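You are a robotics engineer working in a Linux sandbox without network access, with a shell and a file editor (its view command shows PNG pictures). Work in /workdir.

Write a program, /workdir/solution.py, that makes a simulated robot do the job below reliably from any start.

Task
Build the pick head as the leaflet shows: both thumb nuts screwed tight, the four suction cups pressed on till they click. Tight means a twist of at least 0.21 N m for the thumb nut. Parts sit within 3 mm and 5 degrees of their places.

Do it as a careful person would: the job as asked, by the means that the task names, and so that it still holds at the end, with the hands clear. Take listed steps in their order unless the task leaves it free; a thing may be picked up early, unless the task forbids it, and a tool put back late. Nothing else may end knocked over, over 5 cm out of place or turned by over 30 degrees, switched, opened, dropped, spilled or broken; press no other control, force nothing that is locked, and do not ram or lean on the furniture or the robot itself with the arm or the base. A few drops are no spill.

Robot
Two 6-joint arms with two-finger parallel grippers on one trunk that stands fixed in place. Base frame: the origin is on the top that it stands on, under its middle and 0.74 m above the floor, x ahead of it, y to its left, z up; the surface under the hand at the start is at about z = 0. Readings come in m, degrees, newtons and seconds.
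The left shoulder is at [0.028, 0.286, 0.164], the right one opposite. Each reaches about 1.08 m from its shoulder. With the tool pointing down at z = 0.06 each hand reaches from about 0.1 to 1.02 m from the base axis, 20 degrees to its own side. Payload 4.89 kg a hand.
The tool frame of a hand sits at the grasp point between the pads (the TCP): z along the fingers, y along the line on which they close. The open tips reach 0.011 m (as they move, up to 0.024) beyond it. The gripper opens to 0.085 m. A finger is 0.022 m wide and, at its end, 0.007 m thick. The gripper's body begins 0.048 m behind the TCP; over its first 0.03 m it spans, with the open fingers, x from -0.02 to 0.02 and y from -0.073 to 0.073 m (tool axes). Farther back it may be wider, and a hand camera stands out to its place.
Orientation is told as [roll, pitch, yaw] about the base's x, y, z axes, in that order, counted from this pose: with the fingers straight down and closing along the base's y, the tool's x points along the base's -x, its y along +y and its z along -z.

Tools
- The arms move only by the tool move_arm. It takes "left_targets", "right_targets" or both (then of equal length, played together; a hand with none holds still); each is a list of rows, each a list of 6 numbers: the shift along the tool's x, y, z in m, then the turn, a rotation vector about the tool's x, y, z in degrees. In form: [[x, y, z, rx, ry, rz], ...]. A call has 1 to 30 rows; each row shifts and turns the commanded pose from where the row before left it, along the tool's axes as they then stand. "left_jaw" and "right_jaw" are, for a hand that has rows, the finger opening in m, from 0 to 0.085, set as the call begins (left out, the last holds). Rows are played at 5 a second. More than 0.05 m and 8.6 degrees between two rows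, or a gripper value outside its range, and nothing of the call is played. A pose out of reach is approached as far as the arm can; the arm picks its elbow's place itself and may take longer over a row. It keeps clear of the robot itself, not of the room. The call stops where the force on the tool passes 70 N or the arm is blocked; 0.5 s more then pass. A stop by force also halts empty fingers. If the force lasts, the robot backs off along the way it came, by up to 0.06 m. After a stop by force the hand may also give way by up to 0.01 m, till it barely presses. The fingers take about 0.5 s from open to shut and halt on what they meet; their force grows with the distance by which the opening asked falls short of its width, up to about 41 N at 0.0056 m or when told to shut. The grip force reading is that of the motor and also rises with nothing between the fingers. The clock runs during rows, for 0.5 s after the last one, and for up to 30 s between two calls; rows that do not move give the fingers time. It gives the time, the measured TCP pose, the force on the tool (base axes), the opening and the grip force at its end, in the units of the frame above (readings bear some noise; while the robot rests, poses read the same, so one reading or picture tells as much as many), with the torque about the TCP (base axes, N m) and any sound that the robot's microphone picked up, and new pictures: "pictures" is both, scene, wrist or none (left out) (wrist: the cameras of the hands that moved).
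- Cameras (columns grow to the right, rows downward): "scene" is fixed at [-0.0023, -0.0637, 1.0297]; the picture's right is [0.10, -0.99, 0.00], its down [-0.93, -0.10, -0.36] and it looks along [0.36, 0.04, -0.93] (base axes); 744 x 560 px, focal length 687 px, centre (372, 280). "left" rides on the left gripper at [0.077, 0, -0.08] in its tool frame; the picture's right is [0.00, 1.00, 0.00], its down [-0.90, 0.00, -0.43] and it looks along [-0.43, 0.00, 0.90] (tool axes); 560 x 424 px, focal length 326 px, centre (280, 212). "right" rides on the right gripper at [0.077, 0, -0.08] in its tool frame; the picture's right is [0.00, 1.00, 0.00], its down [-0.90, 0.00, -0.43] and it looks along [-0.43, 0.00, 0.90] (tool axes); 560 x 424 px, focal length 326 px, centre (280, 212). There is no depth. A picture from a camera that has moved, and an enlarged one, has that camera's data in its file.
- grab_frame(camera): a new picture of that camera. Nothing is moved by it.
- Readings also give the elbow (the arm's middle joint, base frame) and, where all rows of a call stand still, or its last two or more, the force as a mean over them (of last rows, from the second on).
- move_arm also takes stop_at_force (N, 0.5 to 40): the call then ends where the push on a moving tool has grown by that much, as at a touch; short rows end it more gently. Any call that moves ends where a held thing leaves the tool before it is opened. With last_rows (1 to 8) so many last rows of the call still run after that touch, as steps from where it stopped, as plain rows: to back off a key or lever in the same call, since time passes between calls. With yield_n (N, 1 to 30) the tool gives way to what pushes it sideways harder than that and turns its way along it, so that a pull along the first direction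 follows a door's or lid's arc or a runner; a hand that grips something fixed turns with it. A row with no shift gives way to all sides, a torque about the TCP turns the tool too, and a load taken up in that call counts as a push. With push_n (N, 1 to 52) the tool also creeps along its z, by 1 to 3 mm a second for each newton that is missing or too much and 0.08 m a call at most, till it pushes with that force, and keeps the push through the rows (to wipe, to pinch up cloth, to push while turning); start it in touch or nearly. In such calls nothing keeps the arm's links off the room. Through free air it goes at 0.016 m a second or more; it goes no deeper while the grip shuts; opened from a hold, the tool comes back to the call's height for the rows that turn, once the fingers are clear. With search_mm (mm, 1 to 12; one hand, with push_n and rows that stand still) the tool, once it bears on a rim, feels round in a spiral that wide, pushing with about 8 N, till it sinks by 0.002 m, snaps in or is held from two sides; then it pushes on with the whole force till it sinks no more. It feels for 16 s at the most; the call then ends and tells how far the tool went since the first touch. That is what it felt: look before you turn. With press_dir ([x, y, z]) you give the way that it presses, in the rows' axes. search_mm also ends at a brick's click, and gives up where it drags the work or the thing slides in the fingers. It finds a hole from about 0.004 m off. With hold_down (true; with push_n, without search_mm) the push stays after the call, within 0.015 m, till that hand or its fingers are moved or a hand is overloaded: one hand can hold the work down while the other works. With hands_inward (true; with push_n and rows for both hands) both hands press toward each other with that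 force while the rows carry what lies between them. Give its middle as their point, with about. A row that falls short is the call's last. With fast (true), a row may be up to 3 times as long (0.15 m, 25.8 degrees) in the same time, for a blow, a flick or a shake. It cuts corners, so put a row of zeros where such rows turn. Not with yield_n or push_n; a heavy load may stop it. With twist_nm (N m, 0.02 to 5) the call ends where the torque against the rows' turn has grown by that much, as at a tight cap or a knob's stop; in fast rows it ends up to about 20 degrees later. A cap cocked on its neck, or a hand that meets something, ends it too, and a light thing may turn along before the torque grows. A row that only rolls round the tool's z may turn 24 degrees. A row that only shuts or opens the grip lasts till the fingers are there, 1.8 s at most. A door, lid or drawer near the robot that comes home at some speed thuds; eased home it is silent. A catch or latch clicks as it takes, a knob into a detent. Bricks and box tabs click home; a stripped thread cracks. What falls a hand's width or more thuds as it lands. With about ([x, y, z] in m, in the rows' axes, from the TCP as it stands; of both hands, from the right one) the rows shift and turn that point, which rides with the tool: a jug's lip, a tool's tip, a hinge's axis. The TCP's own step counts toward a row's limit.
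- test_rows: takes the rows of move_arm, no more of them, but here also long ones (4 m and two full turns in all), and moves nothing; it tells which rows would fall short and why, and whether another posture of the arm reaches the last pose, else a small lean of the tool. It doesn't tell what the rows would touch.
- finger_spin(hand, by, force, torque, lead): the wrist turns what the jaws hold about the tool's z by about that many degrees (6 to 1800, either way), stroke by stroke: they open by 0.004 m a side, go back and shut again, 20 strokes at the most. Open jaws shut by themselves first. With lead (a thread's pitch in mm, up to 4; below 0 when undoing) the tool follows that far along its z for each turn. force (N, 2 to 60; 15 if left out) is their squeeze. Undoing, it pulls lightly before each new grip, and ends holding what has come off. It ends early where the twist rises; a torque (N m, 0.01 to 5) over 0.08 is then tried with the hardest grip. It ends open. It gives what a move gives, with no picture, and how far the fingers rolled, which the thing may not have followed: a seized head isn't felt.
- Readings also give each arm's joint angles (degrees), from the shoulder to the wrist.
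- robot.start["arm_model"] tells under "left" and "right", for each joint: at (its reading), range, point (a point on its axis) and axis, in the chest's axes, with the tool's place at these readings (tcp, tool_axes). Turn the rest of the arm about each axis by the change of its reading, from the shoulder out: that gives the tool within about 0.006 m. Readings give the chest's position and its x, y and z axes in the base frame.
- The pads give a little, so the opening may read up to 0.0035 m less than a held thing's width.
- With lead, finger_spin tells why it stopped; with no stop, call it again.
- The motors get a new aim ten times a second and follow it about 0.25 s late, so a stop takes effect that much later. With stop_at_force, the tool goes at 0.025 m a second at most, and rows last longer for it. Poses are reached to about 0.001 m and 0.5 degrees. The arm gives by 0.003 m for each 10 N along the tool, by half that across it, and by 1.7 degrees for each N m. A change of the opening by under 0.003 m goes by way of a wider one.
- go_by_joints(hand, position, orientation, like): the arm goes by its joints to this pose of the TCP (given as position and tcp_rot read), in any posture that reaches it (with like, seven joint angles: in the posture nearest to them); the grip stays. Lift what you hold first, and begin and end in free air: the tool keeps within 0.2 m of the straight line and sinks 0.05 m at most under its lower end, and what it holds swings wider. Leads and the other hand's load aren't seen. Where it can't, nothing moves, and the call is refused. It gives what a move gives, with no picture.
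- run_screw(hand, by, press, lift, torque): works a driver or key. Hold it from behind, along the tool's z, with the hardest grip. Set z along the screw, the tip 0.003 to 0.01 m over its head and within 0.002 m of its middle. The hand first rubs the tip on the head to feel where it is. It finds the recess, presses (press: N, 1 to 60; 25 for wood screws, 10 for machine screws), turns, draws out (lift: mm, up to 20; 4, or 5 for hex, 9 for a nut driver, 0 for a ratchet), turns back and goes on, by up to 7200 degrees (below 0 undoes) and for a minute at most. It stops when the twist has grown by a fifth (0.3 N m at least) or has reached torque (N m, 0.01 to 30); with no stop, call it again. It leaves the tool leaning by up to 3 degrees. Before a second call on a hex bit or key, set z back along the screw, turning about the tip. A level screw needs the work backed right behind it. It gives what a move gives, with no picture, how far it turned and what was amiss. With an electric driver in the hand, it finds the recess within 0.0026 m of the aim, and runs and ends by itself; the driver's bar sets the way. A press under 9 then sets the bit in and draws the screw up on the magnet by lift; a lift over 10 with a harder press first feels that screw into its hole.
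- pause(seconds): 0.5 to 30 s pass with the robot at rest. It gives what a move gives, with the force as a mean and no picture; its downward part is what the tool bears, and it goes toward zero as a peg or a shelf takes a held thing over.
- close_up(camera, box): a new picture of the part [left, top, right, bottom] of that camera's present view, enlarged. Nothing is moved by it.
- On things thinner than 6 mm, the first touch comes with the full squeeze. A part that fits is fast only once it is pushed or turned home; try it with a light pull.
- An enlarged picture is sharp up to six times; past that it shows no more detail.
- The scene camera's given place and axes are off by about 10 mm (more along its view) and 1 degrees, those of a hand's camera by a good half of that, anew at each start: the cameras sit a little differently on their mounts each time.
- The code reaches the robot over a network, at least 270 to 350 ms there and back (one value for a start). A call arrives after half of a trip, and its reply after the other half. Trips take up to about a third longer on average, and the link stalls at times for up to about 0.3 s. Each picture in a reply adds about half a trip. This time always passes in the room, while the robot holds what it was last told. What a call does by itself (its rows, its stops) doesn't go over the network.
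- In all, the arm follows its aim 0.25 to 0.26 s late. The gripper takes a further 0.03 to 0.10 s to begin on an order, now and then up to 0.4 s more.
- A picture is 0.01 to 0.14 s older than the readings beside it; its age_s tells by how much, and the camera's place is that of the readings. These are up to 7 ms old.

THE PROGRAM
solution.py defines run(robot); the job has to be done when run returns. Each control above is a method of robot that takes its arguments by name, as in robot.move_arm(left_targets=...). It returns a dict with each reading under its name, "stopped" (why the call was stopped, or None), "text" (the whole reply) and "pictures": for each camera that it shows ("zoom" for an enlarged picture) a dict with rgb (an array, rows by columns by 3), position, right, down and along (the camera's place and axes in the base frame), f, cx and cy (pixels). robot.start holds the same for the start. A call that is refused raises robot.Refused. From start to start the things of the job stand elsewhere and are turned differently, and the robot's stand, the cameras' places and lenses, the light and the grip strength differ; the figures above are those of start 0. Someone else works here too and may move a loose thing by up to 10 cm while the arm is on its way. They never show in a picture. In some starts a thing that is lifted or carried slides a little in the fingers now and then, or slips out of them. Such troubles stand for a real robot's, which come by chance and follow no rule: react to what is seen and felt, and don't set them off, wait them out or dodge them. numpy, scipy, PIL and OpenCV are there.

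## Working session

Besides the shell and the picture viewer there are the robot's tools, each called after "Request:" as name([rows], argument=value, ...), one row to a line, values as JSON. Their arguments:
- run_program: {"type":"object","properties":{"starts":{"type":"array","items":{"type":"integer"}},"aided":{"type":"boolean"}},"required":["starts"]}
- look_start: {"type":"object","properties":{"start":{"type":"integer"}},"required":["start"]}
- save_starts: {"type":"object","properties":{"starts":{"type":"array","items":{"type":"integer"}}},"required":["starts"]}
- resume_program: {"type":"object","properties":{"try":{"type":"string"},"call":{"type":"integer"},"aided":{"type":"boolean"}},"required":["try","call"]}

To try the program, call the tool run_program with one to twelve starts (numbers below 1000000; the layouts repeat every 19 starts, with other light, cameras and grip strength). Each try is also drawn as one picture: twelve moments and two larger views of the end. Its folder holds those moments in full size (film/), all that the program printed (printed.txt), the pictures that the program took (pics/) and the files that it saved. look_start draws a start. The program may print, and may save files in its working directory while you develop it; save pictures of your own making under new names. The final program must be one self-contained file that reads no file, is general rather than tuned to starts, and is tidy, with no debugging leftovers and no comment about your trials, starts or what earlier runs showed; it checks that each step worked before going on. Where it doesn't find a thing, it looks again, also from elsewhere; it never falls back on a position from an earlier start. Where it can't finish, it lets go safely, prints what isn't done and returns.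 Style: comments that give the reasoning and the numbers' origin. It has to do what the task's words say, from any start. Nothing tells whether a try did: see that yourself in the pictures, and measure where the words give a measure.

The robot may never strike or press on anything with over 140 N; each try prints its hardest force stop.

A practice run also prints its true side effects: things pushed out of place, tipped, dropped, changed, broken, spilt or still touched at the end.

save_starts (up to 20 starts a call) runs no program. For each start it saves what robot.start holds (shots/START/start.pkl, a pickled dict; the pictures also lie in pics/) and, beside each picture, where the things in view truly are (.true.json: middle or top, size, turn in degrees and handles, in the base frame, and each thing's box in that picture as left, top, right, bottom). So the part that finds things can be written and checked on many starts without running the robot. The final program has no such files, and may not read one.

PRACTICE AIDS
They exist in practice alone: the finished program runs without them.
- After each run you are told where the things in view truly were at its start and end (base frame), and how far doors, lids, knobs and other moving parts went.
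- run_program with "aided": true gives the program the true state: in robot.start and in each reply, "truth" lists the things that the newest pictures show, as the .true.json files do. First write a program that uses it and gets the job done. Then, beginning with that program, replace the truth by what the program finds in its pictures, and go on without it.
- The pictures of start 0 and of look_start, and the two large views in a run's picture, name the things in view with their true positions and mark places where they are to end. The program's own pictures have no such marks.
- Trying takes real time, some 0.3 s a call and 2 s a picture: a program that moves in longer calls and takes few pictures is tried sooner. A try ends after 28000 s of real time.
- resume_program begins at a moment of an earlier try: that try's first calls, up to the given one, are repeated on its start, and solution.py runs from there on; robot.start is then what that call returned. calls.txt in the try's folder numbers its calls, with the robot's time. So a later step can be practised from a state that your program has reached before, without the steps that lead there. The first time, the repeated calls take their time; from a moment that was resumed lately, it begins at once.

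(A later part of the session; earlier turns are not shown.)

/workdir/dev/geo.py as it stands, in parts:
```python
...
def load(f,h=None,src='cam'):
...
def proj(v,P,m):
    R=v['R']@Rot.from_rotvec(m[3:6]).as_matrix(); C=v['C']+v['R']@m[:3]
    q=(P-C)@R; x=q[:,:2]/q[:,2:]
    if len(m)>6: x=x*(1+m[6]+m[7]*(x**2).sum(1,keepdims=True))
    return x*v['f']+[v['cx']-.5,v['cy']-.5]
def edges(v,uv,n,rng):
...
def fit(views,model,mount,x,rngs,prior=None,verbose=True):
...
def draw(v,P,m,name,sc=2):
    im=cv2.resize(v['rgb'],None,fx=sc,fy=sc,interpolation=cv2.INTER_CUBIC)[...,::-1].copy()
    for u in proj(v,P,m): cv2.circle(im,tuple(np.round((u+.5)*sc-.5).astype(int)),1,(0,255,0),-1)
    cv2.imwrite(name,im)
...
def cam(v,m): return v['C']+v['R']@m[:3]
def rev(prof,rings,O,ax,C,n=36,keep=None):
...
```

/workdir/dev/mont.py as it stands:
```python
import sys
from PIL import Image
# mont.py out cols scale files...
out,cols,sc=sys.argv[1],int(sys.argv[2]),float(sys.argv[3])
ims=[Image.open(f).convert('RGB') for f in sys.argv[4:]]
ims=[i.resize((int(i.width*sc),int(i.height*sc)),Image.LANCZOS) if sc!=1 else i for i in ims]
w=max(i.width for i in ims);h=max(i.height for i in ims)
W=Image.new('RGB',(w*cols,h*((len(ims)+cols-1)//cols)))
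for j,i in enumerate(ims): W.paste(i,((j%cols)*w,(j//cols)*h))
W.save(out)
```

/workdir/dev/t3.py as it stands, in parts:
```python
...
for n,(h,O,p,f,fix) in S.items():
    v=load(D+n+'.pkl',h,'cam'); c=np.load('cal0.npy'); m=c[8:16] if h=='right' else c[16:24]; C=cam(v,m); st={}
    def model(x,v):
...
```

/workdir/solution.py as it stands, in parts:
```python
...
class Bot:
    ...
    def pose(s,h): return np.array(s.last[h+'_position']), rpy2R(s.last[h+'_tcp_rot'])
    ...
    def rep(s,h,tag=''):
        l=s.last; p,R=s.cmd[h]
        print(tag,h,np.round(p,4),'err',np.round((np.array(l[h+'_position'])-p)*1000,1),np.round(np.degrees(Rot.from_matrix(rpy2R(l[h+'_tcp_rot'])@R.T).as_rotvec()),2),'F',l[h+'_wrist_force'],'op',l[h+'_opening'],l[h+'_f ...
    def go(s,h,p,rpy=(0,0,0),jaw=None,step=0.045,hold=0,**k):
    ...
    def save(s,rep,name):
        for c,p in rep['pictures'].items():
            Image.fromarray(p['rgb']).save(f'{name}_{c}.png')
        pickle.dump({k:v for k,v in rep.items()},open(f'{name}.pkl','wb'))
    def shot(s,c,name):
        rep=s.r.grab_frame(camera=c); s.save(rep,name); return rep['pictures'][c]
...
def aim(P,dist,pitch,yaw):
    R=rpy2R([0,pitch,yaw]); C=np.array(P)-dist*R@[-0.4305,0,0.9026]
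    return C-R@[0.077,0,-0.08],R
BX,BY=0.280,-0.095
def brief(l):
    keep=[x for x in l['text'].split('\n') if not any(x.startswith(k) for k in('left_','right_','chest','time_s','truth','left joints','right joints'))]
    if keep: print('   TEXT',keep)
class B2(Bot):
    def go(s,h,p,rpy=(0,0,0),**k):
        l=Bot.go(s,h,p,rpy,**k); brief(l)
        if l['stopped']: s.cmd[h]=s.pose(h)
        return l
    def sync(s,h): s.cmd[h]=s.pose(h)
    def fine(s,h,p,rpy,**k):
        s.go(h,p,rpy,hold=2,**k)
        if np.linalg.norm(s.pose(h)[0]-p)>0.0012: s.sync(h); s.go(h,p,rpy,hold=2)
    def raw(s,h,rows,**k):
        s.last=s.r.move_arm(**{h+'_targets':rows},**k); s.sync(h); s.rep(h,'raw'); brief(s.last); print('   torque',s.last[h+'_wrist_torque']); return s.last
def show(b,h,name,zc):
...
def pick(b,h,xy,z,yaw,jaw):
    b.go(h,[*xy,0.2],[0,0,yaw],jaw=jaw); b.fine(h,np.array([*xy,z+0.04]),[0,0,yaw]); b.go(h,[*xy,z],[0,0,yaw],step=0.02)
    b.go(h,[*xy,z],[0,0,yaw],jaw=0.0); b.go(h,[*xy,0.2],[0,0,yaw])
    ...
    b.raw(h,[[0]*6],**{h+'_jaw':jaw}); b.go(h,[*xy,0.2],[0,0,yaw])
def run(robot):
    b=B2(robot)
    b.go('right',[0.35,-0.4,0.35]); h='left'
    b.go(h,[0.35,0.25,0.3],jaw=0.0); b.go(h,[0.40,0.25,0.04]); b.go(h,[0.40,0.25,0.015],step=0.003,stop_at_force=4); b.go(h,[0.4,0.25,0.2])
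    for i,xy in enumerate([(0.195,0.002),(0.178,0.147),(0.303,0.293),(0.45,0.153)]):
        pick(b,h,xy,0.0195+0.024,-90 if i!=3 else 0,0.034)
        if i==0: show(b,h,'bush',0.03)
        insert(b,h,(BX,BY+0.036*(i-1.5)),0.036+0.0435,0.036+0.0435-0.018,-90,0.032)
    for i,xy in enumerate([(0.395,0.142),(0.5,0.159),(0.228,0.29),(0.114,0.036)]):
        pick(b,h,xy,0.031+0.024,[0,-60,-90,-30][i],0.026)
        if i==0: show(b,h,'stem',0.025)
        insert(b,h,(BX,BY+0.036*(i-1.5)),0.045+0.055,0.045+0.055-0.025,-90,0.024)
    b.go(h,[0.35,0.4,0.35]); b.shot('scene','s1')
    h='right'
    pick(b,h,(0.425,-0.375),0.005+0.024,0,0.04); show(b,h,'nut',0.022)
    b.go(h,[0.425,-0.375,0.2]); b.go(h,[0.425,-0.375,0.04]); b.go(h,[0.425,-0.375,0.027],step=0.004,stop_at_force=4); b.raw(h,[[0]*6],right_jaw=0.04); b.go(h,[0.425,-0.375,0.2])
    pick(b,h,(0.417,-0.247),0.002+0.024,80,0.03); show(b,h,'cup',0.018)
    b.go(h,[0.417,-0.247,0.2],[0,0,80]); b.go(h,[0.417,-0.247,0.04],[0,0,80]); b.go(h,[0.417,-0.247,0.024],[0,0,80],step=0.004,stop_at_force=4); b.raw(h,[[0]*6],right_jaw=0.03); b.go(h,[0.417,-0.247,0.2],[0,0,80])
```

```bash
cd /workdir/runs/004_start0; grep -nE "TEXT|  left|raw|force" printed.txt | grep -v "^.*torque" | cut -c1-330 | sed 's/err \[0. 0. 0.\] \[0. 0. 0.\]//' | head -70; sed -n 4,5p printed.txt; grep -nE "op 0.0[0-2][0-9]* (3|4)[0-9]" printed.txt | awk '{for(i=1;i<=NF;i++) if($i=="op") printf "%s ",$(i+1)}'; grep -n -A8 "0.425 -0.375  0.029" printed.txt | cut -c1-140 | head -12;  python3 /workdir/dev/mont.py /workdir/pics/m.png 3 0.9 {bush,stem,nut,cup}_{side,low,hand}_zoom.png
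```

```text
4:go left [0.4   0.25  0.015] err [-0.1 -0.5  8.8] [-0.2  0.   0. ] F [0.0, 0.0, -0.4] op 0.0 33.1 t 8.1 stopped in row 8 (left hand): the force on the tool changed by as much as was asked; the commanded pose now lies on the row's line, as far along as the tool got
5:   TEXT ["stopped in row 8 (left hand): the force on the tool changed by as much as was asked; the commanded pose now lies on the row's line, as far along as the tool got"]
17:   TEXT ["right hand out of reach, approached as far as the arm can: row 4 (row 4: the arm can't take that pose from this posture; short by 0.005 m and 2.0 degrees)"]
22:go left [ 0.28   -0.149   0.0595] err [ 0.2 -0.1 23.4] [-0.  -0.1 -0.1] F [-0.1, 0.5, -0.4] op 0.0207 40.9 t 45.5 stopped in row 3 (left hand): the force on the tool changed by as much as was asked; the commanded pose now lies on the row's line, as far along as the tool got
23:   TEXT ["stopped in row 3 (left hand): the force on the tool changed by as much as was asked; the commanded pose now lies on the row's line, as far along as the tool got"]
24:  left 21.4
25:raw left [ 0.2802 -0.1479  0.0652]  F [0.6, -0.2, 0.6] op 0.0207 41.0 t 48.7 stopped in row 3 (left hand): it sank and bears again, or is held from two sides; the commanded pose is now the measured one
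26:   TEXT ['the left tool went since the first touch: [-0.0003, 0.0005, -0.0169]', 'stopped in row 3 (left hand): it sank and bears again, or is held from two sides; the commanded pose is now the measured one']
28:  left 3.7
29:raw left [ 0.2801 -0.1479  0.0652]  F [-0.1, -0.9, -0.9] op 0.0322 0.0 t 49.9 None
41:go left [ 0.28   -0.113   0.0595] err [ 0.1 -0.4  0.8] [-0.2 -0.1  0.4] F [-0.5, -0.1, 0.1] op 0.0219 40.6 t 68.7 stopped in row 7 (left hand): the force on the tool changed by as much as was asked; the commanded pose now lies on the row's line, as far along as the tool got
42:   TEXT ["stopped in row 7 (left hand): the force on the tool changed by as much as was asked; the commanded pose now lies on the row's line, as far along as the tool got"]
43:  left -1.2
44:raw left [ 0.2813 -0.1134  0.0602]  F [1.5, 1.2, -0.3] op 0.0316 0.1 t 69.9 None
56:go left [ 0.28   -0.077   0.0595] err [ 0.1  0.2 19.1] [-0.2  0.1  0.2] F [0.7, 0.7, -0.3] op 0.0218 40.8 t 90.3 stopped in row 4 (left hand): the force on the tool changed by as much as was asked; the commanded pose now lies on the row's line, as far along as the tool got
57:   TEXT ["stopped in row 4 (left hand): the force on the tool changed by as much as was asked; the commanded pose now lies on the row's line, as far along as the tool got"]
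58:  left 17.1
59:raw left [ 0.2803 -0.0765  0.0608]  F [-0.7, 0.1, -0.2] op 0.0215 40.2 t 93.4 stopped in row 3 (left hand): it sank and bears again, or is held from two sides; the commanded pose is now the measured one
60:   TEXT ['the left tool went since the first touch: [-0.0001, 0.0002, -0.017]', 'stopped in row 3 (left hand): it sank and bears again, or is held from two sides; the commanded pose is now the measured one']
62:  left -0.7
63:raw left [ 0.2803 -0.0765  0.0607]  F [0.4, 0.1, -1.1] op 0.0316 0.1 t 94.6 None
75:go left [ 0.28   -0.041   0.0595] err [ 0.6  0.6 19.5] [-0.2 -0.2  0. ] F [-0.6, 0.5, -0.1] op 0.0211 41.1 t 114.9 stopped in row 4 (left hand): the force on the tool changed by as much as was asked; the commanded pose now lies on the row's line, as far along as the tool got
76:   TEXT ["stopped in row 4 (left hand): the force on the tool changed by as much as was asked; the commanded pose now lies on the row's line, as far along as the tool got"]
77:  left 17.5
78:raw left [ 0.2805 -0.0403  0.0619]  F [-0.5, 0.3, 1.0] op 0.0211 40.9 t 118.0 stopped in row 3 (left hand): it sank and bears again, or is held from two sides; the commanded pose is now the measured one
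79:   TEXT ['the left tool went since the first touch: [-0.0001, 0.0002, -0.0168]', 'stopped in row 3 (left hand): it sank and bears again, or is held from two sides; the commanded pose is now the measured one']
81:  left 0.4
82:raw left [ 0.2805 -0.0403  0.0618]  F [-0.4, 0.5, 0.0] op 0.032 0.1 t 119.2 None
99:go left [ 0.28  -0.149  0.073] err [-0.1 -0.6  2.1] [ 0.   0.1 -0.1] F [-0.8, 0.6, 0.7] op 0.012 41.1 t 157.0 stopped in row 9 (left hand): the force on the tool changed by as much as was asked; the commanded pose now lies on the row's line, as far along as the tool got
100:   TEXT ["stopped in row 9 (left hand): the force on the tool changed by as much as was asked; the commanded pose now lies on the row's line, as far along as the tool got"]
101:  left 0.1
102:raw left [ 0.2799 -0.1496  0.0751]  F [-0.5, 0.4, -0.2] op 0.0245 0.2 t 158.2 None
114:go left [ 0.28  -0.113  0.073] err [0.9 0.8 1.7] [0.1 0.3 0. ] F [-2.7, -0.1, 0.9] op 0.0121 40.9 t 178.0 stopped in row 9 (left hand): the force on the tool changed by as much as was asked; the commanded pose now lies on the row's line, as far along as the tool got
115:   TEXT ["stopped in row 9 (left hand): the force on the tool changed by as much as was asked; the commanded pose now lies on the row's line, as far along as the tool got"]
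116:  left -0.3
117:raw left [ 0.2821 -0.1122  0.0745]  F [-0.8, 1.2, 0.0] op 0.0244 0.1 t 179.2 None
123:   TEXT ["left hand out of reach, approached as far as the arm can: row 2 (row 2: the arm would meet the robot's body; short by 0.009 m and 0.0 degrees)"]
129:go left [ 0.28  -0.077  0.073] err [ 0.2 -0.5 10.2] [-0.1  0.2 -0. ] F [1.2, 1.5, 0.7] op 0.0119 40.9 t 197.6 stopped in row 8 (left hand): the force on the tool changed by as much as was asked; the commanded pose now lies on the row's line, as far along as the tool got
130:   TEXT ["stopped in row 8 (left hand): the force on the tool changed by as much as was asked; the commanded pose now lies on the row's line, as far along as the tool got"]
131:  left 8.2
132:raw left [ 0.2801 -0.0759  0.0819]  F [0.1, 1.9, 8.1] op 0.0115 41.0 t 215.0 None
133:   TEXT ['the left tool went since the first touch: [0.0, 0.0016, -0.0014]']
135:  left 6.9
136:raw left [ 0.2802 -0.0759  0.0818]  F [0.1, -0.2, -0.2] op 0.0242 0.1 t 216.7 None
148:go left [ 0.28  -0.041  0.073] err [ 0.3 -1.3  1.2] [ 0.  -0.2 -0. ] F [-0.7, 0.5, 0.1] op 0.012 40.9 t 236.1 stopped in row 9 (left hand): the force on the tool changed by as much as was asked; the commanded pose now lies on the row's line, as far along as the tool got
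149:   TEXT ["stopped in row 9 (left hand): the force on the tool changed by as much as was asked; the commanded pose now lies on the row's line, as far along as the tool got"]
150:  left -0.8
151:raw left [ 0.2805 -0.0431  0.0742]  F [-0.4, 0.5, 0.2] op 0.0244 0.1 t 237.3 None
165:   TEXT ["left hand out of reach, approached as far as the arm can: row 4 (row 4: the arm can't take that pose from this posture; short by 0.005 m and 2.0 degrees)"]
170:raw right [ 0.4264 -0.3747  0.0267]  F [0.3, 0.9, 0.3] op 0.04 0.0 t 277.2 None
186:raw right [ 0.4171 -0.2479  0.0245]  F [0.0, 1.1, -0.1] op 0.0295 0.0 t 312.9 None
go left [0.4   0.25  0.015] err [-0.1 -0.5  8.8] [-0.2  0.   0. ] F [0.0, 0.0, -0.4] op 0.0 33.1 t 8.1 stopped in row 8 (left hand): the force on the tool changed by as much as was asked; the commanded pose now lies on the row's line, as far along as the tool got
   TEXT ["stopped in row 8 (left hand): the force on the tool changed by as much as was asked; the commanded pose now lies on the row's line, as far along as the tool got"]
0.0212 0.0212 0.0207 0.0207 0.0207 0.0207 0.0207 0.0207 0.0207 0.0219 0.0219 0.0219 0.0219 0.0219 0.0219 0.0218 0.0218 0.0218 0.0218 0.0218 0.0218 0.0215 0.0211 0.0211 0.0211 0.0211 0.0211 0.0211 0.0211 0.012 0.012 0.012 0.012 0.012 0.012 0.012 0.012 0.0121 0.0121 0.0121 0.0121 0.0121 0.0121 0.0119 0.0119 0.0119 0.0119 0.0119 0.0119 0.0115 0.012 0.012 0.012 0.012 0.012 0.012 0.0163 0.0158 0.0158 0.0158 0.0158 0.0158 0.0158 158:go right [ 0.425 -0.375  0.029] err [ 0.7  0.3 -1.8] [ 0.  -0.1  0.1] F [0.5, 0.5, 1.0] op 0.0405 0.1 t 248.9 None
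159:go right [ 0.425 -0.375  0.029] err [ 0.6  0.2 -1.7] [ 0.  -0.1  0.1] F [0.2, 0.1, -0.5] op 0.0001 28.0 t 250.1 None
160-go right [ 0.425 -0.375  0.2  ] err [-1.1  0.9 -0.2] [ 0.  -0.3  0.1] F [-0.5, 0.7, 0.2] op 0.0001 28.2 t 251.7 None
161-go right [ 0.33 -0.08  0.33] err [ 0.5 -1.2 -1.1] [-0.3 -0.2  0.1] F [0.2, 0.2, -0.7] op 0.0001 28.9 t 254.1 None
162-go right [ 0.33 -0.08  0.33] err [-0.8 -0.6 -0.8] [ 0.2 -0.1  0.2] F [0.3, -0.1, -0.4] op 0.0001 28.4 t 257.7 None
163-go left [0.33   0.0546 0.3431] err [0.4 0.2 0.5] [0.1 0.  0.3] F [0.6, 0.1, -0.5] op 0.0244 0.1 t 262.5 None
164-go left [0.33   0.0566 0.2817] err [ 1.7 -0.   5.6] [2.2  0.03 0.1 ] F [-1.1, -0.2, 0.3] op 0.0244 0.1 t 265.1 None
165-   TEXT ["left hand out of reach, approached as far as the arm can: row 4 (row 4: the arm can't take that pose from this posture; short 
166-go left [0.35 0.4  0.35] err [-0.6 -3.6 17.6] [ 2.   -0.29  0.31] F [0.4, -0.3, -0.8] op 0.0244 0.0 t 269.6 None
167-go right [ 0.425 -0.375  0.2  ] err [-0.4 -1.5 -0.4] [0.  0.  0.1] F [-0.2, -0.7, -0.3] op 0.0001 28.1 t 272.8 None
```

View /workdir/pics/m.png

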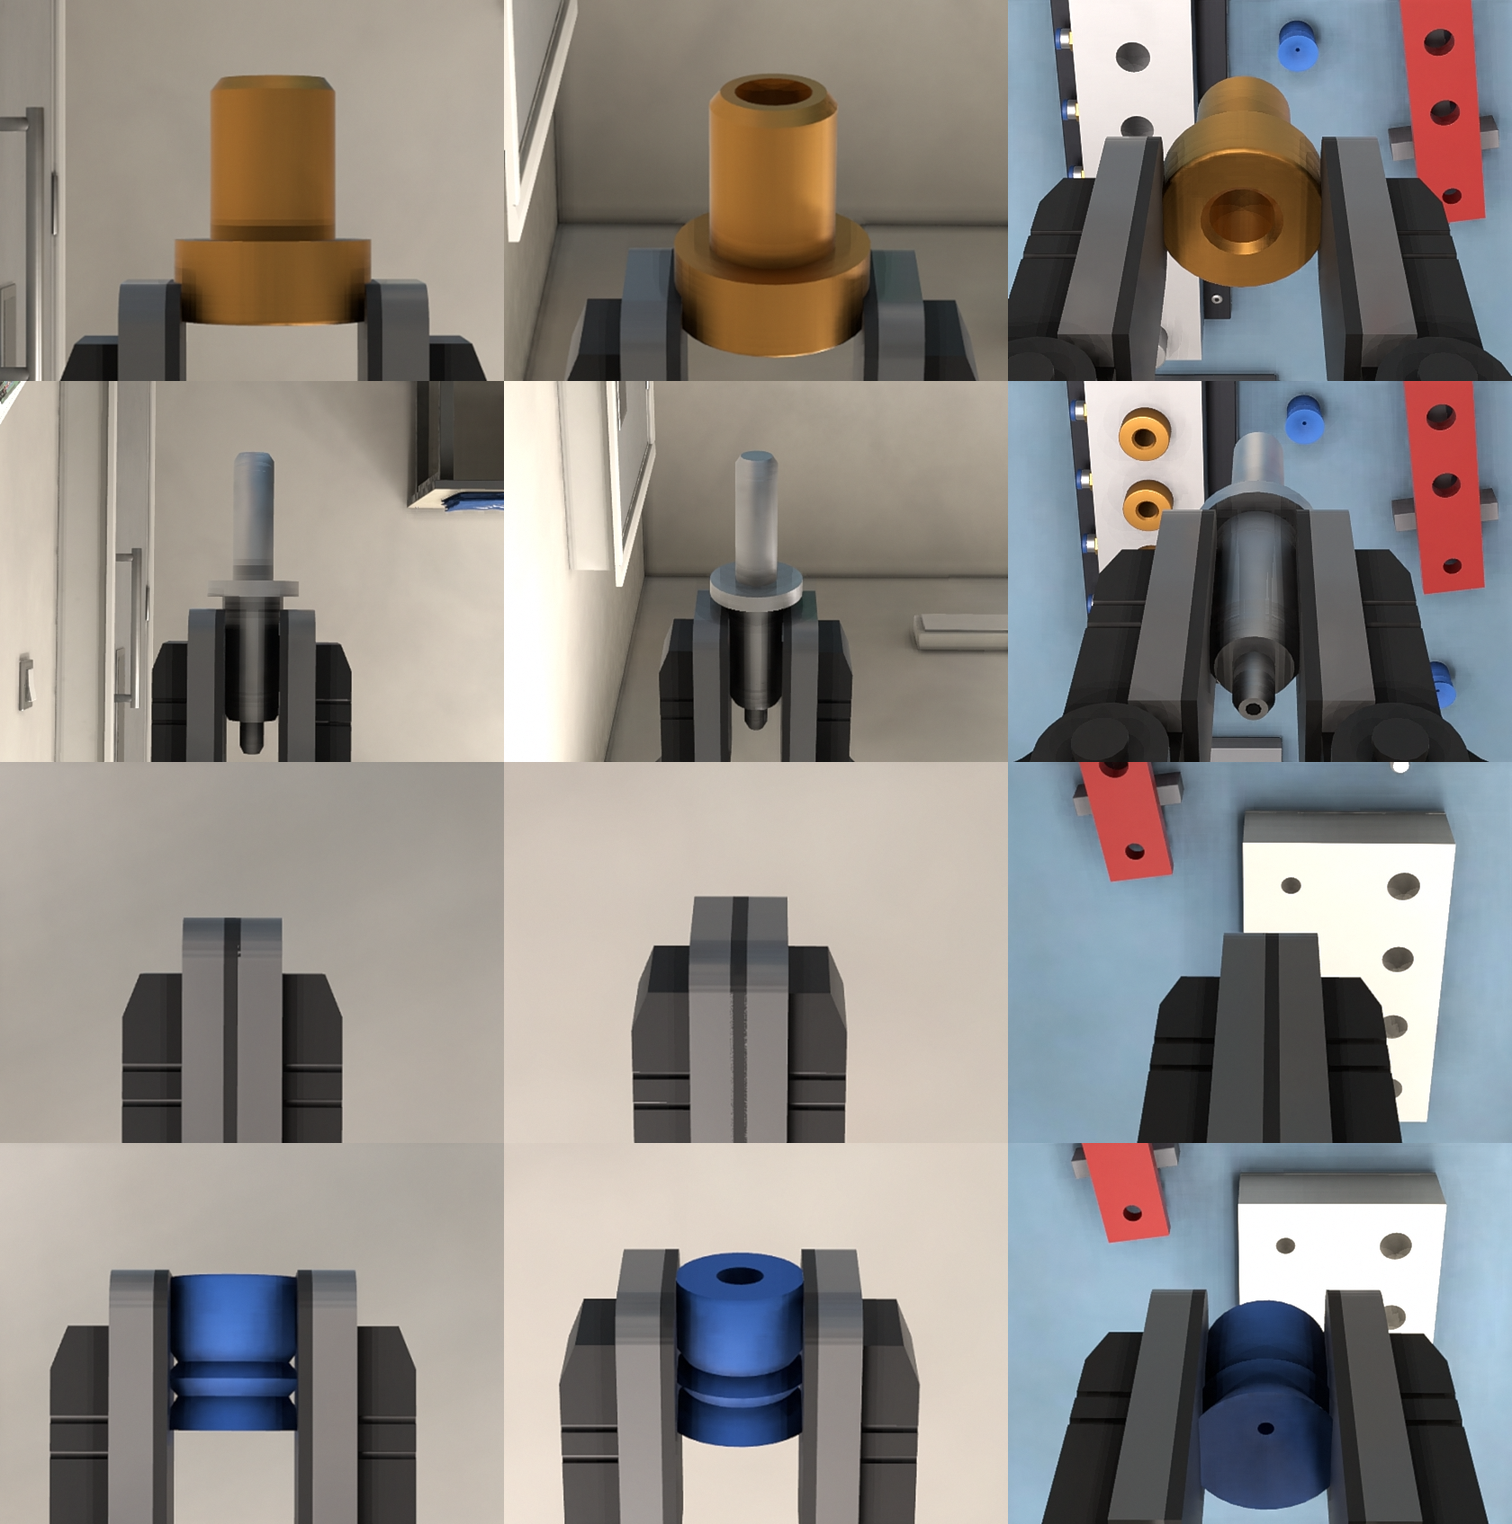

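```bash
cd /workdir; sed -n 7,16p runs/004_start0/printed.txt | cut -c1-130; grep -n -B2 -A1 grab_frame runs/004_start0/calls.txt
cat > dev/t4.py <<'E'
from geo import *
D='/workdir/runs/004_start0/'
S={'bush':('right',[0.33,0.08,0.33-0.046],[6.9,18,11,27,1.2,4.2],lambda p:([(0,p[0]-p[4]),(p[4],p[0]),(p[1],p[0]),(p[1]+.01,p[2]),(p[3],p[2])],[(0,p[5])]),{3:27}),
'cup':('left',[0.33,-0.08,0.33-0.024],[8,9,12,8.5,18,9,2.6],lambda p:([(0,p[0]),(p[1],p[0]),(p[1]+1.5,6.5),(p[2],p[3]),(p[2]+2,6.5),(p[4],p[5])],[(0,p[6])]),{4:18}),
'stem':('right',[0.33,0.08,0.33-0.055],[3.9,25,28,9,6,52,2.3,57,58.5],lambda p:([(0,p[0]-1),(1.2,p[0]),(p[1],p[0]),(p[1]+.01,p[3]),(p[2],p[3]),(p[2]+.01,p[4]),(p[5]-1,p[4]),(p[5],p[4]-1),(p[5]+.01,p[6]),(p[7],p[6]),(p[8],p[6]-.7)],[]),{8:58.5}),
}
c=np.load('cal0.npy')
for n,(h,O,p,f,fix) in S.items():
  for tag in('side','low'):
    v=load(D+n+'_'+tag+'.pkl',h,'cam'); m=c[8:16] if h=='right' else c[16:24]; C=cam(v,m); st={}
    def model(x,v):
        pr,ri=f(x[5:]*1000); P,T,vis=rev(np.array(pr)/1000,np.array(ri).reshape(-1,2)/1000,x[:3],[x[3],x[4],1],C,keep=st.get('k')); st['k']=vis; return P,T
    x=np.r_[O,0,0,np.array(p)/1000]; x0=x.copy()
    best=None
    for dz in(-.003,-.0015,0,.0015):
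      for dx in(-.002,0,.002):
        y=x0.copy(); y[2]+=dz; y[0]+=dx; st.clear(); P,T=model(y,v); uv=proj(v,P,m); t=proj(v,P+1e-4*T,m)-uv; t/=np.linalg.norm(t,axis=1,keepdims=True)
        q,ok=edges(v,uv,np.stack([t[:,1],-t[:,0]],1),5)
        if best is None or ok.sum()>best[0]: best=(ok.sum(),y)
    x=best[1]
    for r in(12,8,6,4,3):
        st.clear(); x=fit([v],model,lambda x,v:m,x,[r],prior=lambda x:np.r_[(x[:3]-x0[:3])/1e-3,x[3:5]/3e-3,(x[5:]-x0[5:])/(2e-5 if r>7 else 3e-4),[(x[5+k]-w/1000)/1e-6 for k,w in fix.items()]],verbose=r==3)
    print(n,x*1000); draw(v,model(x,v)[0],m,f'/workdir/pics/f_{n}{tag}.png',1)
E
cd dev; export OMP_NUM_THREADS=1; python3 t4.py 2>&1 | tail -12; cd ../pics; python3 ../dev/mont.py m.png 3 0.8 f_{bush,cup,stem}side.png f_{bush,cup,stem}low.png
```

```text
go left [0.195 0.002 0.2  ] err [-0.5 -0.6 -0.4] [0.2 0.1 0.1] F [0.3, -0.3, 0.9] op 0.0339 0.1 t 13.0 None
go left [0.195  0.002  0.0835] err [ 0.2 -1.3 -0.9] [0.2 0.2 0.2] F [0.7, 0.1, -0.7] op 0.0339 0.1 t 14.8 None
go left [0.195  0.002  0.0835] err [-0.2 -0.4  0.3] [ 0.2 -0.4 -0.3] F [0.3, 0.6, -0.7] op 0.0339 0.1 t 16.2 None
go left [0.195  0.002  0.0435] err [0.7 1.1 0.9] [ 0.1 -0.3 -0.3] F [-0.5, -0.6, 0.4] op 0.0339 0.0 t 17.4 None
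go left [0.195  0.002  0.0435] err [0.7 1.2 1.1] [-0.1 -0.3 -0.3] F [0.0, 0.0, 0.4] op 0.0212 41.0 t 18.6 None
go left [0.195 0.002 0.2  ] err [-1.6  2.  -0.9] [-0.  -0.2 -0.3] F [0.2, 0.2, -0.7] op 0.0212 40.6 t 20.2 None
go left [0.33 0.08 0.33] err [0.1 0.3 1.3] [-0.1 -0.2 -0.3] F [0.6, -0.2, -0.3] op 0.0207 41.0 t 23.4 None
go left [0.33 0.08 0.33] err [-0.6  1.  -0.4] [-0.  -0.1 -0.1] F [-0.2, -0.3, -0.8] op 0.0207 40.6 t 26.9 None
go right [ 0.33   -0.0546  0.3351] err [ 1.4 -1.4  1.3] [0.1  0.13 0.07] F [0.3, 1.1, 0.9] op 0.0853 0.0 t 31.9 None
go right [ 0.33   -0.0566  0.2737] err [1.5 0.1 5.5] [-2.   -0.13 -0.3 ] F [-0.5, 0.1, -0.1] op 0.0853 0.0 t 34.2 None
120-120 238.7 s move_arm
121-121 241.9 s move_arm
122:122 242.2 s grab_frame
123-123 244.3 s move_arm
med res [0.32]
bush [329.6251  78.4035 281.8986  -1.2654   0.4568   7.0082  18.1811  11.0274  27.       1.3469   4.2   ]
med res [0.16]
bush [329.3561  79.8328 281.6978  -1.463    0.0341   7.1507  18.2802  11.1952  27.       1.2829   4.268 ]
med res [0.23]
cup [330.6087 -79.0937 307.0315  -0.9367   1.6158   7.5493   8.5331  12.0153   8.4513  18.       9.0669   2.6   ]
med res [0.24]
cup [330.6539 -79.2483 306.0143   0.3399   1.079    7.552    8.6746  12.0794   8.2997  18.       8.9902   2.7417]
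med res [0.24]
stem [331.433   77.6774 275.9861  -0.6136   0.5126   3.9413  25.0262  28.0412   8.9259   5.3071  52.0689   2.3081  57.1284  58.5   ]
med res [0.17]
stem [331.588   78.36   274.631   -1.0807  -1.6098   3.9823  25.0175  28.1022   9.0468   5.2866  52.2804   2.3364  57.1229  58.5   ]
```

```bash
cd /workdir
python3 - <<'E'
s=open('/workdir/solution.py').read()
s=s[:s.index('def run(robot)')]
open('/workdir/dev/lib2.py','w').write(s)
s+='''
def spin(b,h,**k):
    b.last=b.r.finger_spin(hand=h,**k); b.sync(h); b.rep(h,'spin'); brief(b.last); print('   ',b.last[h+'_tcp_rot'],b.last[h+'_wrist_torque'],[k for k in b.last if not k.startswith(('left','right'))])
def run(robot):
    b=B2(robot); h='right'
    p,R=aim([0.409,-0.023,0.022],0.25,20,9); b.go(h,[0.35,-0.2,0.3]); b.go(h,p,R,hold=3,pictures='wrist'); b.save(b.last,'plate')
    pick(b,h,(0.409,-0.023),0.012+0.0243,99,0.044)
    b.go(h,[BX,BY,0.2],[0,0,90]); b.fine(h,np.array([BX,BY,0.083+0.0223]),[0,0,90]); b.shot(h,'p1')
    z1=0.0495+0.0223
    b.go(h,[BX,BY,z1-0.003],[0,0,90],step=0.004,stop_at_force=6); print('  left',round((b.pose(h)[0][2]-z1)*1000,1))
    if b.pose(h)[0][2]-z1>0.002:
        b.raw(h,[[0]*6]*3,push_n=10,search_mm=3); print('  left',round((b.pose(h)[0][2]-z1)*1000,1))
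    b.raw(h,[[0]*6],right_jaw=0.044); b.go(h,[BX,BY,0.2],[0,0,90]); b.shot(h,'p2')
    pick(b,h,(0.201,-0.318),0.003+0.0245,90,0.04); show(b,h,'nut',0.022)
    xy=(BX,BY-0.1)
    b.go(h,[*xy,0.2],[0,0,0]); b.fine(h,np.array([*xy,0.078+0.0275]),[0,0,0]); b.shot(h,'n1')
    b.go(h,[*xy,0.06+0.0275],[0,0,0],step=0.003,stop_at_force=5); print('nut bottom',b.pose(h)[0][2]-0.0275)
    b.raw(h,[[0]*6]*3,push_n=8,search_mm=3); print('nut bottom',b.pose(h)[0][2]-0.0275)
    spin(b,h,by=360,lead=1.25,torque=0.3); b.shot(h,'n2')
    spin(b,h,by=1800,lead=1.25,torque=0.3); b.shot(h,'n3')
    spin(b,h,by=1800,lead=1.25,torque=0.3); b.shot(h,'n4')
    spin(b,h,by=1800,lead=1.25,torque=0.3); b.shot(h,'n5')
    b.go(h,[*xy,0.2],[0,0,0])
    pick(b,h,(0.425,-0.208),0.002+0.0245,0,0.03)
    xy=(BX,BY-0.054)
    b.go(h,[*xy,0.2],[0,0,90]); b.fine(h,np.array([*xy,0.084+0.0265]),[0,0,90]); b.shot(h,'c1')
    b.go(h,[*xy,0.068+0.0265],[0,0,90],step=0.003,stop_at_force=5); print('cup bottom',b.pose(h)[0][2]-0.0265)
    b.raw(h,[[0]*6]*3,push_n=20,search_mm=3); print('cup bottom',b.pose(h)[0][2]-0.0265)
    b.raw(h,[[0]*6],right_jaw=0.03); b.go(h,[*xy,0.2],[0,0,90]); b.shot(h,'c2')
'''
open('/workdir/solution.py','w').write(s)
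E
```

```text
(no output)
```

Request:
resume_program(try="004_start0", call=122)

```text
start 0: the program ran to its end; ended at 390 s after 61 calls; force stops 0; side effects: none; picture: runs/005_start0/film.png
truly, at the start (base frame, m): guide bush middle [0.195, 0.002, 0.014], turned 56.0 degrees; nozzle stem middle [0.228, 0.29, 0.029], turned -147.0 degrees; guide bush middle [0.178, 0.147, 0.014], turned -33.0 degrees; nozzle stem middle [0.5, 0.159, 0.029], turned 69.0 degrees; guide bush middle [0.303, 0.293, 0.014], turned 41.0 degrees; nozzle stem middle [0.114, 0.036, 0.029], turned 57.0 degrees; guide bush middle [0.45, 0.153, 0.014], turned -39.0 degrees; nozzle stem middle [0.395, 0.142, 0.029], turned -65.0 degrees; keeper plate middle [0.409, -0.023, 0.018], turned -81.0 degrees; suction cup middle [0.425, -0.208, 0.009], turned -87.0 degrees; suction cup middle [0.417, -0.247, 0.009], turned 72.0 degrees; suction cup middle [0.35, -0.049, 0.009], turned -101.0 degrees; suction cup middle [0.377, -0.175, 0.009], turned 146.0 degrees; thumb nut middle [0.201, -0.318, 0.007], turned -75.0 degrees; thumb nut middle [0.425, -0.375, 0.007], turned 33.0 degrees; leaflet middle [0.616, -0.109, 0.133], turned -94.0 degrees
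truly, at the end (base frame, m): nozzle stem middle [0.228, 0.29, 0.029], turned -147.0 degrees; guide bush middle [0.28, -0.113, 0.032], turned -33.0 degrees; nozzle stem middle [0.094, 0.062, 0.009], turned -176.0 degrees; guide bush middle [0.28, -0.077, 0.032], turned 52.0 degrees; nozzle stem middle [0.28, -0.041, 0.049], turned 4.0 degrees; guide bush middle [0.28, -0.041, 0.032], turned -130.0 degrees; nozzle stem middle [0.28, -0.149, 0.049], turned -147.0 degrees; keeper plate middle [0.28, -0.096, 0.053], turned -90.0 degrees; suction cup middle [0.28, -0.149, 0.081], turned 15.0 degrees; suction cup middle [0.417, -0.247, 0.009], turned 72.0 degrees; suction cup middle [0.35, -0.049, 0.009], turned -101.0 degrees; suction cup middle [0.377, -0.175, 0.009], turned 146.0 degrees; thumb nut middle [0.201, -0.318, 0.007], turned -75.0 degrees; pick head body middle [0.28, -0.095, 0.035], turned -90.0 degrees; plate rest middle [0.408, -0.024, 0.007], turned -81.0 degrees; peg board middle [0.295, -0.34, 0.008], turned -90.0 degrees
 'strokes', 'pictures']
spin right [ 0.2781 -0.1913  0.0947] err [0. 0. 0.] [0. 0. 0.] F [0.1, -0.1, 0.1] op 0.0 28.0 t 349.4 the jaws are shut, and hold nothing
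   TEXT ['fingers rolled: 0.0', 'strokes: 0', 'stopped: the jaws are shut, and hold nothing']
    [0.0, -0.1, 0.0] [-0.02, -0.04, 0.0] ['stopped', 'text', 'time_s', 'chest position', 'chest axes', 'fingers rolled', 'strokes', 'pictures']
go right [ 0.28  -0.195  0.2  ] err [-0.8 -0.9  0.6] [ 0.1 -0.2  0. ] F [-0.6, 0.4, -0.5] op 0.0 28.5 t 351.4 None
go right [ 0.425 -0.208  0.2  ] err [-1.4 -0.8 -0.2] [0. 0. 0.] F [-0.2, 0.1, 0.2] op 0.0299 0.0 t 353.1 None
go right [ 0.425  -0.208   0.0665] err [-2.5 -0.5 -1.3] [ 0.  -0.1  0. ] F [0.4, -0.5, -0.1] op 0.0299 0.2 t 354.9 None
go right [ 0.425  -0.208   0.0665] err [ 1.  -0.1  0.6] [ 0.  -0.1  0. ] F [-0.7, 0.3, -0.2] op 0.0299 0.1 t 356.3 None
go right [ 0.425  -0.208   0.0265] err [0.7 1.3 1. ] [0. 0. 0.] F [-0.4, -0.1, 0.3] op 0.0299 0.1 t 357.5 None
go right [ 0.425  -0.208   0.0265] err [0.9 1.3 0.9] [0. 0. 0.] F [-0.2, 0.9, 0.8] op 0.0168 40.3 t 358.7 None
go right [ 0.425 -0.208  0.2  ] err [0.8 1.  2. ] [ 0.  -0.1  0. ] F [0.8, 0.2, -0.9] op 0.0168 41.0 t 360.3 None
go right [ 0.28  -0.149  0.2  ] err [2.3 0.  1.2] [0.  0.  0.2] F [0.3, 1.0, -0.3] op 0.0168 40.6 t 363.5 None
go right [ 0.28   -0.149   0.1105] err [1.8 0.1 2.5] [0. 0. 0.] F [0.2, 0.1, 0.7] op 0.0168 40.2 t 365.1 None
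go right [ 0.28   -0.149   0.1105] err [ 0.1 -0.3 -0.4] [0. 0. 0.] F [-0.7, -0.3, 0.3] op 0.0168 41.2 t 366.5 None
go right [ 0.28   -0.149   0.0945] err [0.  0.3 3.8] [0. 0. 0.] F [-0.1, 1.6, 2.0] op 0.0168 40.4 t 369.2 stopped in row 6 (right hand): the force on the tool changed by as much as was asked; the commanded pose now lies on the row's line, as far along as the tool got
   TEXT ['heard: snap', "stopped in row 6 (right hand): the force on the tool changed by as much as was asked; the commanded pose now lies on the row's line, as far along as the tool got"]
cup bottom 0.0718
raw right [ 0.28   -0.1484  0.0974] err [0. 0. 0.] [0. 0. 0.] F [2.5, -3.4, 8.1] op 0.0163 40.6 t 386.4 None
   TEXT ['the right tool went since the first touch: [0.0, 0.0003, -0.0011]']
   torque [-0.25, -0.15, 0.0]
cup bottom 0.0709
raw right [ 0.2802 -0.1484  0.0974] err [0. 0. 0.] [0. 0. 0.] F [-0.4, -0.3, -0.1] op 0.0298 0.1 t 388.0 None
   torque [0.0, 0.02, 0.01]
go right [ 0.28  -0.149  0.2  ] err [-0.7 -0.8 -4.5] [ 0.4  0.7 -0.1] F [0.5, 0.3, 0.8] op 0.0298 0.1 t 389.4 None
```

```bash
cd /workdir/runs/005_start0; grep -vE "^go .*None$" printed.txt | cut -c1-200 | sed 's/err \[0. 0. 0.\] \[0. 0. 0.\]//' | head -22; grep -E "0.409 -0.023|0.201 -0.318" printed.txt | cut -c1-140;  python3 /workdir/dev/mont.py /workdir/pics/m.png 3 0.8 plate_right.png p1_right.png p2_right.png nut_hand_zoom.png c1_right.png c2_right.png
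```

```text
go right [ 0.28   -0.095   0.0688] err [-0.7  0.3  6.9] [-0.1  0.1 -0. ] F [0.3, 0.9, 0.6] op 0.0302 40.9 t 276.8 stopped in row 10 (right hand): the force on the tool changed by as much as was asked;
   TEXT ["stopped in row 10 (right hand): the force on the tool changed by as much as was asked; the commanded pose now lies on the row's line, as far along as the tool got"]
  left 3.9
raw right [ 0.2809 -0.0936  0.0754]  F [-0.8, -0.7, 0.8] op 0.0302 41.6 t 281.6 stopped in row 3 (right hand): it sank and bears again, or is held from two sides; the commande
   TEXT ['the right tool went since the first touch: [0.0018, 0.0012, -0.0001]', 'stopped in row 3 (right hand): it sank and bears again, or is held from two sides; the commanded pose is now the measu
   torque [0.05, -0.01, -0.09]
  left 3.6
raw right [ 0.2809 -0.0936  0.0754]  F [0.5, -0.3, -0.7] op 0.0443 0.1 t 282.8 None
   torque [0.0, -0.01, -0.01]
   TEXT ["right hand out of reach, approached as far as the arm can: row 6 (row 6: the arm would meet the robot's body; short by 0.01 m and 0.0 degrees)"]
   TEXT ["right hand out of reach, approached as far as the arm can: row 1 (row 1: the arm would meet the robot's body; short by 0.036 m and 0.0 degrees)"]
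   TEXT ["right hand out of reach, approached as far as the arm can: row 1 (row 1: the arm would meet the robot's body; short by 0.042 m and 0.0 degrees)"]
   TEXT ["right hand out of reach, approached as far as the arm can: row 1 (row 1: the arm would meet the robot's body; short by 0.013 m and 0.0 degrees)"]
   TEXT ["left hand out of reach, approached as far as the arm can: row 4 (row 4: the arm can't take that pose from this posture; short by 0.005 m and 2.0 degrees)"]
go right [ 0.28   -0.195   0.0875] err [-2.1  0.1  7.1] [0. 0. 0.] F [-0.5, -0.2, -0.3] op 0.0 30.9 t 320.9 stopped in row 7 (right hand): the force on the tool changed by as much as was asked; the co
   TEXT ["stopped in row 7 (right hand): the force on the tool changed by as much as was asked; the commanded pose now lies on the row's line, as far along as the tool got"]
nut bottom 0.0671
raw right [ 0.2781 -0.1913  0.0946]  F [-1.9, -1.2, 6.4] op 0.0 28.3 t 338.3 None
   TEXT ['the right tool went since the first touch: [0.0001, 0.0034, 0.0]']
   torque [-0.01, 0.08, -0.01]
nut bottom 0.0671
spin right [ 0.2781 -0.1913  0.0947]  F [0.7, -0.3, 0.2] op 0.0 28.7 t 340.6 the jaws are shut, and hold nothing
go right [ 0.409 -0.023  0.2  ] err [-0.2 -0.2 -0.1] [0.08 0.11 0.1 ] F [0.0, 0.9, -0.1] op 0.0444 0.1 t 260.5 None
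go right [ 0.409 -0.023  0.2  ] err [-0.6  0.6  1. ] [-0.02  0.1   0.  ] F [-0.1, 0.5, -1.6] op 0.0302 40.8 t 268.4 None
go right [ 0.201 -0.318  0.2  ] err [ 2.6 10.6 -0.3] [ 0.3 -0.2 -0. ] F [0.5, -0.9, -0.9] op 0.0403 0.1 t 286.8 None
go right [ 0.201 -0.318  0.2  ] err [  1.1   8.1 164.9] [ 0.1 -0.2 -0.1] F [-0.1, -0.5, 0.4] op 0.0 28.0 t 292.6 None
```

View /workdir/pics/m.png

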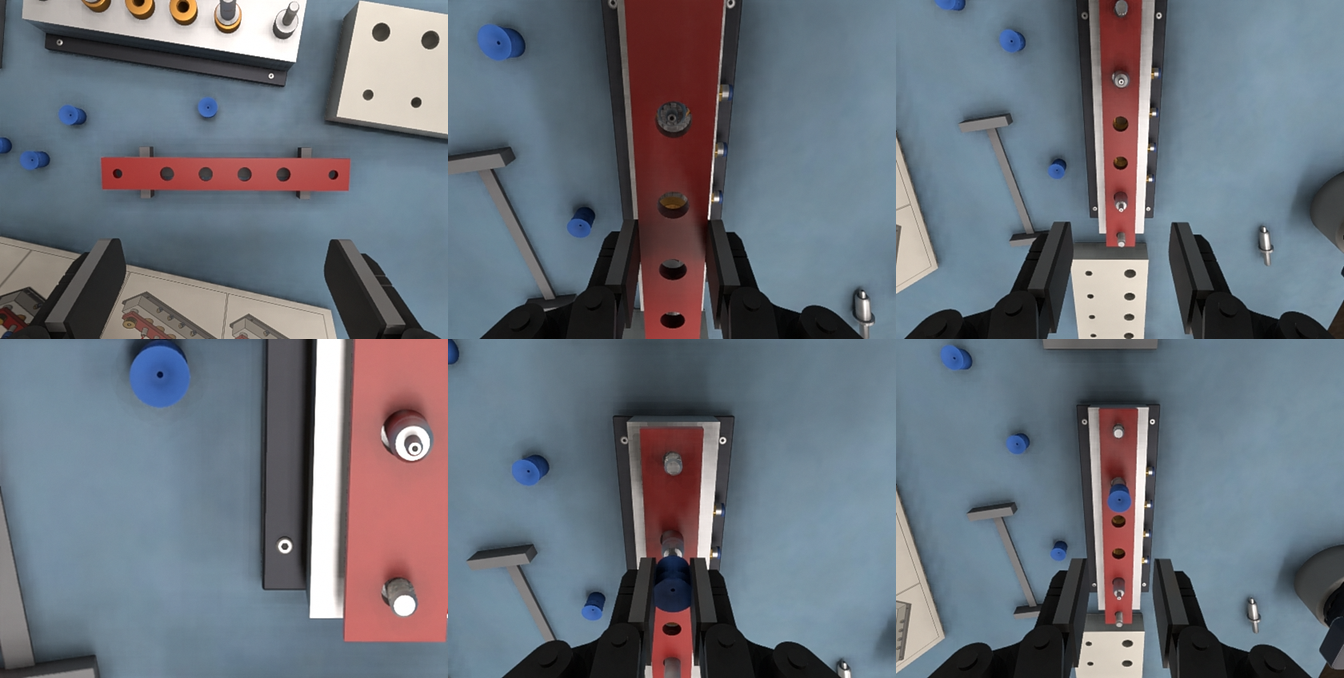

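```bash
cd /workdir
cat dev/lib2.py > solution.py; cat >> solution.py <<'E'
def spin(b,h,**k):
    b.last=b.r.finger_spin(hand=h,**k); b.sync(h); b.rep(h,'spin'); brief(b.last); print('   ',b.last[h+'_tcp_rot'],b.last[h+'_wrist_torque'])
def run(robot):
    b=B2(robot); h='right'
    b.go('left',[0.35,0.12,0.3],[0,0,-90],jaw=0.04)
    p,R=aim([0.35,0.12,0.40],0.42,-60,90); b.go(h,[0.4,-0.25,0.33]); b.go(h,p,R,hold=3,pictures='wrist'); b.save(b.last,'g1')
    b.go('left',[0.35,0.12,0.3],[0,0,0],hold=3); b.shot(h,'g2'); b.save(b.last,'g2r')
    b.go('left',[0.35,0.4,0.33],[0,0,0],jaw=0.085)
    b.go(h,[0.4,-0.25,0.33]); 
    p,R=aim([0.0,0.0,0.15],0.45,-40,140); b.go(h,p,R,hold=3,pictures='wrist'); b.save(b.last,'pole')
    b.go(h,[0.4,-0.25,0.33]); 
    p,R=aim([0.295,-0.34,0.0],0.3,0,-30); b.go(h,p,R,hold=3,pictures='wrist'); b.save(b.last,'peg')
    p,R=aim([0.295,0.15,0.03],0.3,0,-30); b.go('left',p,R,hold=3,pictures='wrist'); b.save(b.last,'rack'); b.go('left',[0.35,0.4,0.33])
    pick(b,h,(0.409,-0.023),0.012+0.0243,99,0.044)
    b.go(h,[BX,BY,0.2],[0,0,90]); b.fine(h,np.array([BX,BY,0.083+0.0223]),[0,0,90])
    z1=0.049+0.0223
    b.go(h,[BX,BY,z1-0.003],[0,0,90],step=0.004,stop_at_force=6); print('  left',round((b.pose(h)[0][2]-z1)*1000,1))
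    if b.pose(h)[0][2]-z1>0.005:
        b.raw(h,[[0]*6]*3,push_n=10,search_mm=3); print('  left',round((b.pose(h)[0][2]-z1)*1000,1))
    b.raw(h,[[0]*6],right_jaw=0.044); b.go(h,[BX,BY,0.2],[0,0,90]); b.shot(h,'p2'); b.save(b.last,'p2r')
    for k in range(3):
        b.go(h,[0.425,-0.375,0.12],[0,0,0],jaw=0.04,pictures='wrist')
        c=[t['centre'] for t in b.last['truth'] if t['name']=='thumb nut' and t['centre'][0]>0.3][0]; print(c)
        pick(b,h,c[:2],0.002+0.0245,0,0.04)
        if b.last['right_opening']>0.02: break
    show(b,h,'nut',0.022)
    xy=(BX,BY+0.1)
    b.go(h,[*xy,0.2],[0,0,90]); b.fine(h,np.array([*xy,0.078+0.0265]),[0,0,90]); b.shot(h,'n1')
    b.go(h,[*xy,0.06+0.0265],[0,0,90],step=0.003,stop_at_force=5); print('nut bottom',b.pose(h)[0][2]-0.0265)
    b.raw(h,[[0]*6]*3,push_n=8,search_mm=3); print('nut bottom',b.pose(h)[0][2]-0.0265)
    def tr(n):
        r=b.r.grab_frame(camera=h); b.save(r,n); print([t for t in r['truth'] if t['name']=='thumb nut'])
    tr('n1b')
    spin(b,h,by=360,lead=1.25,torque=0.3); tr('n2')
    for k in range(4):
        spin(b,h,by=1800,lead=1.25,torque=0.3); tr(f'n3{k}')
    b.go(h,[*xy,0.2],[0,0,90])
E
```

```text
(no output)
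```

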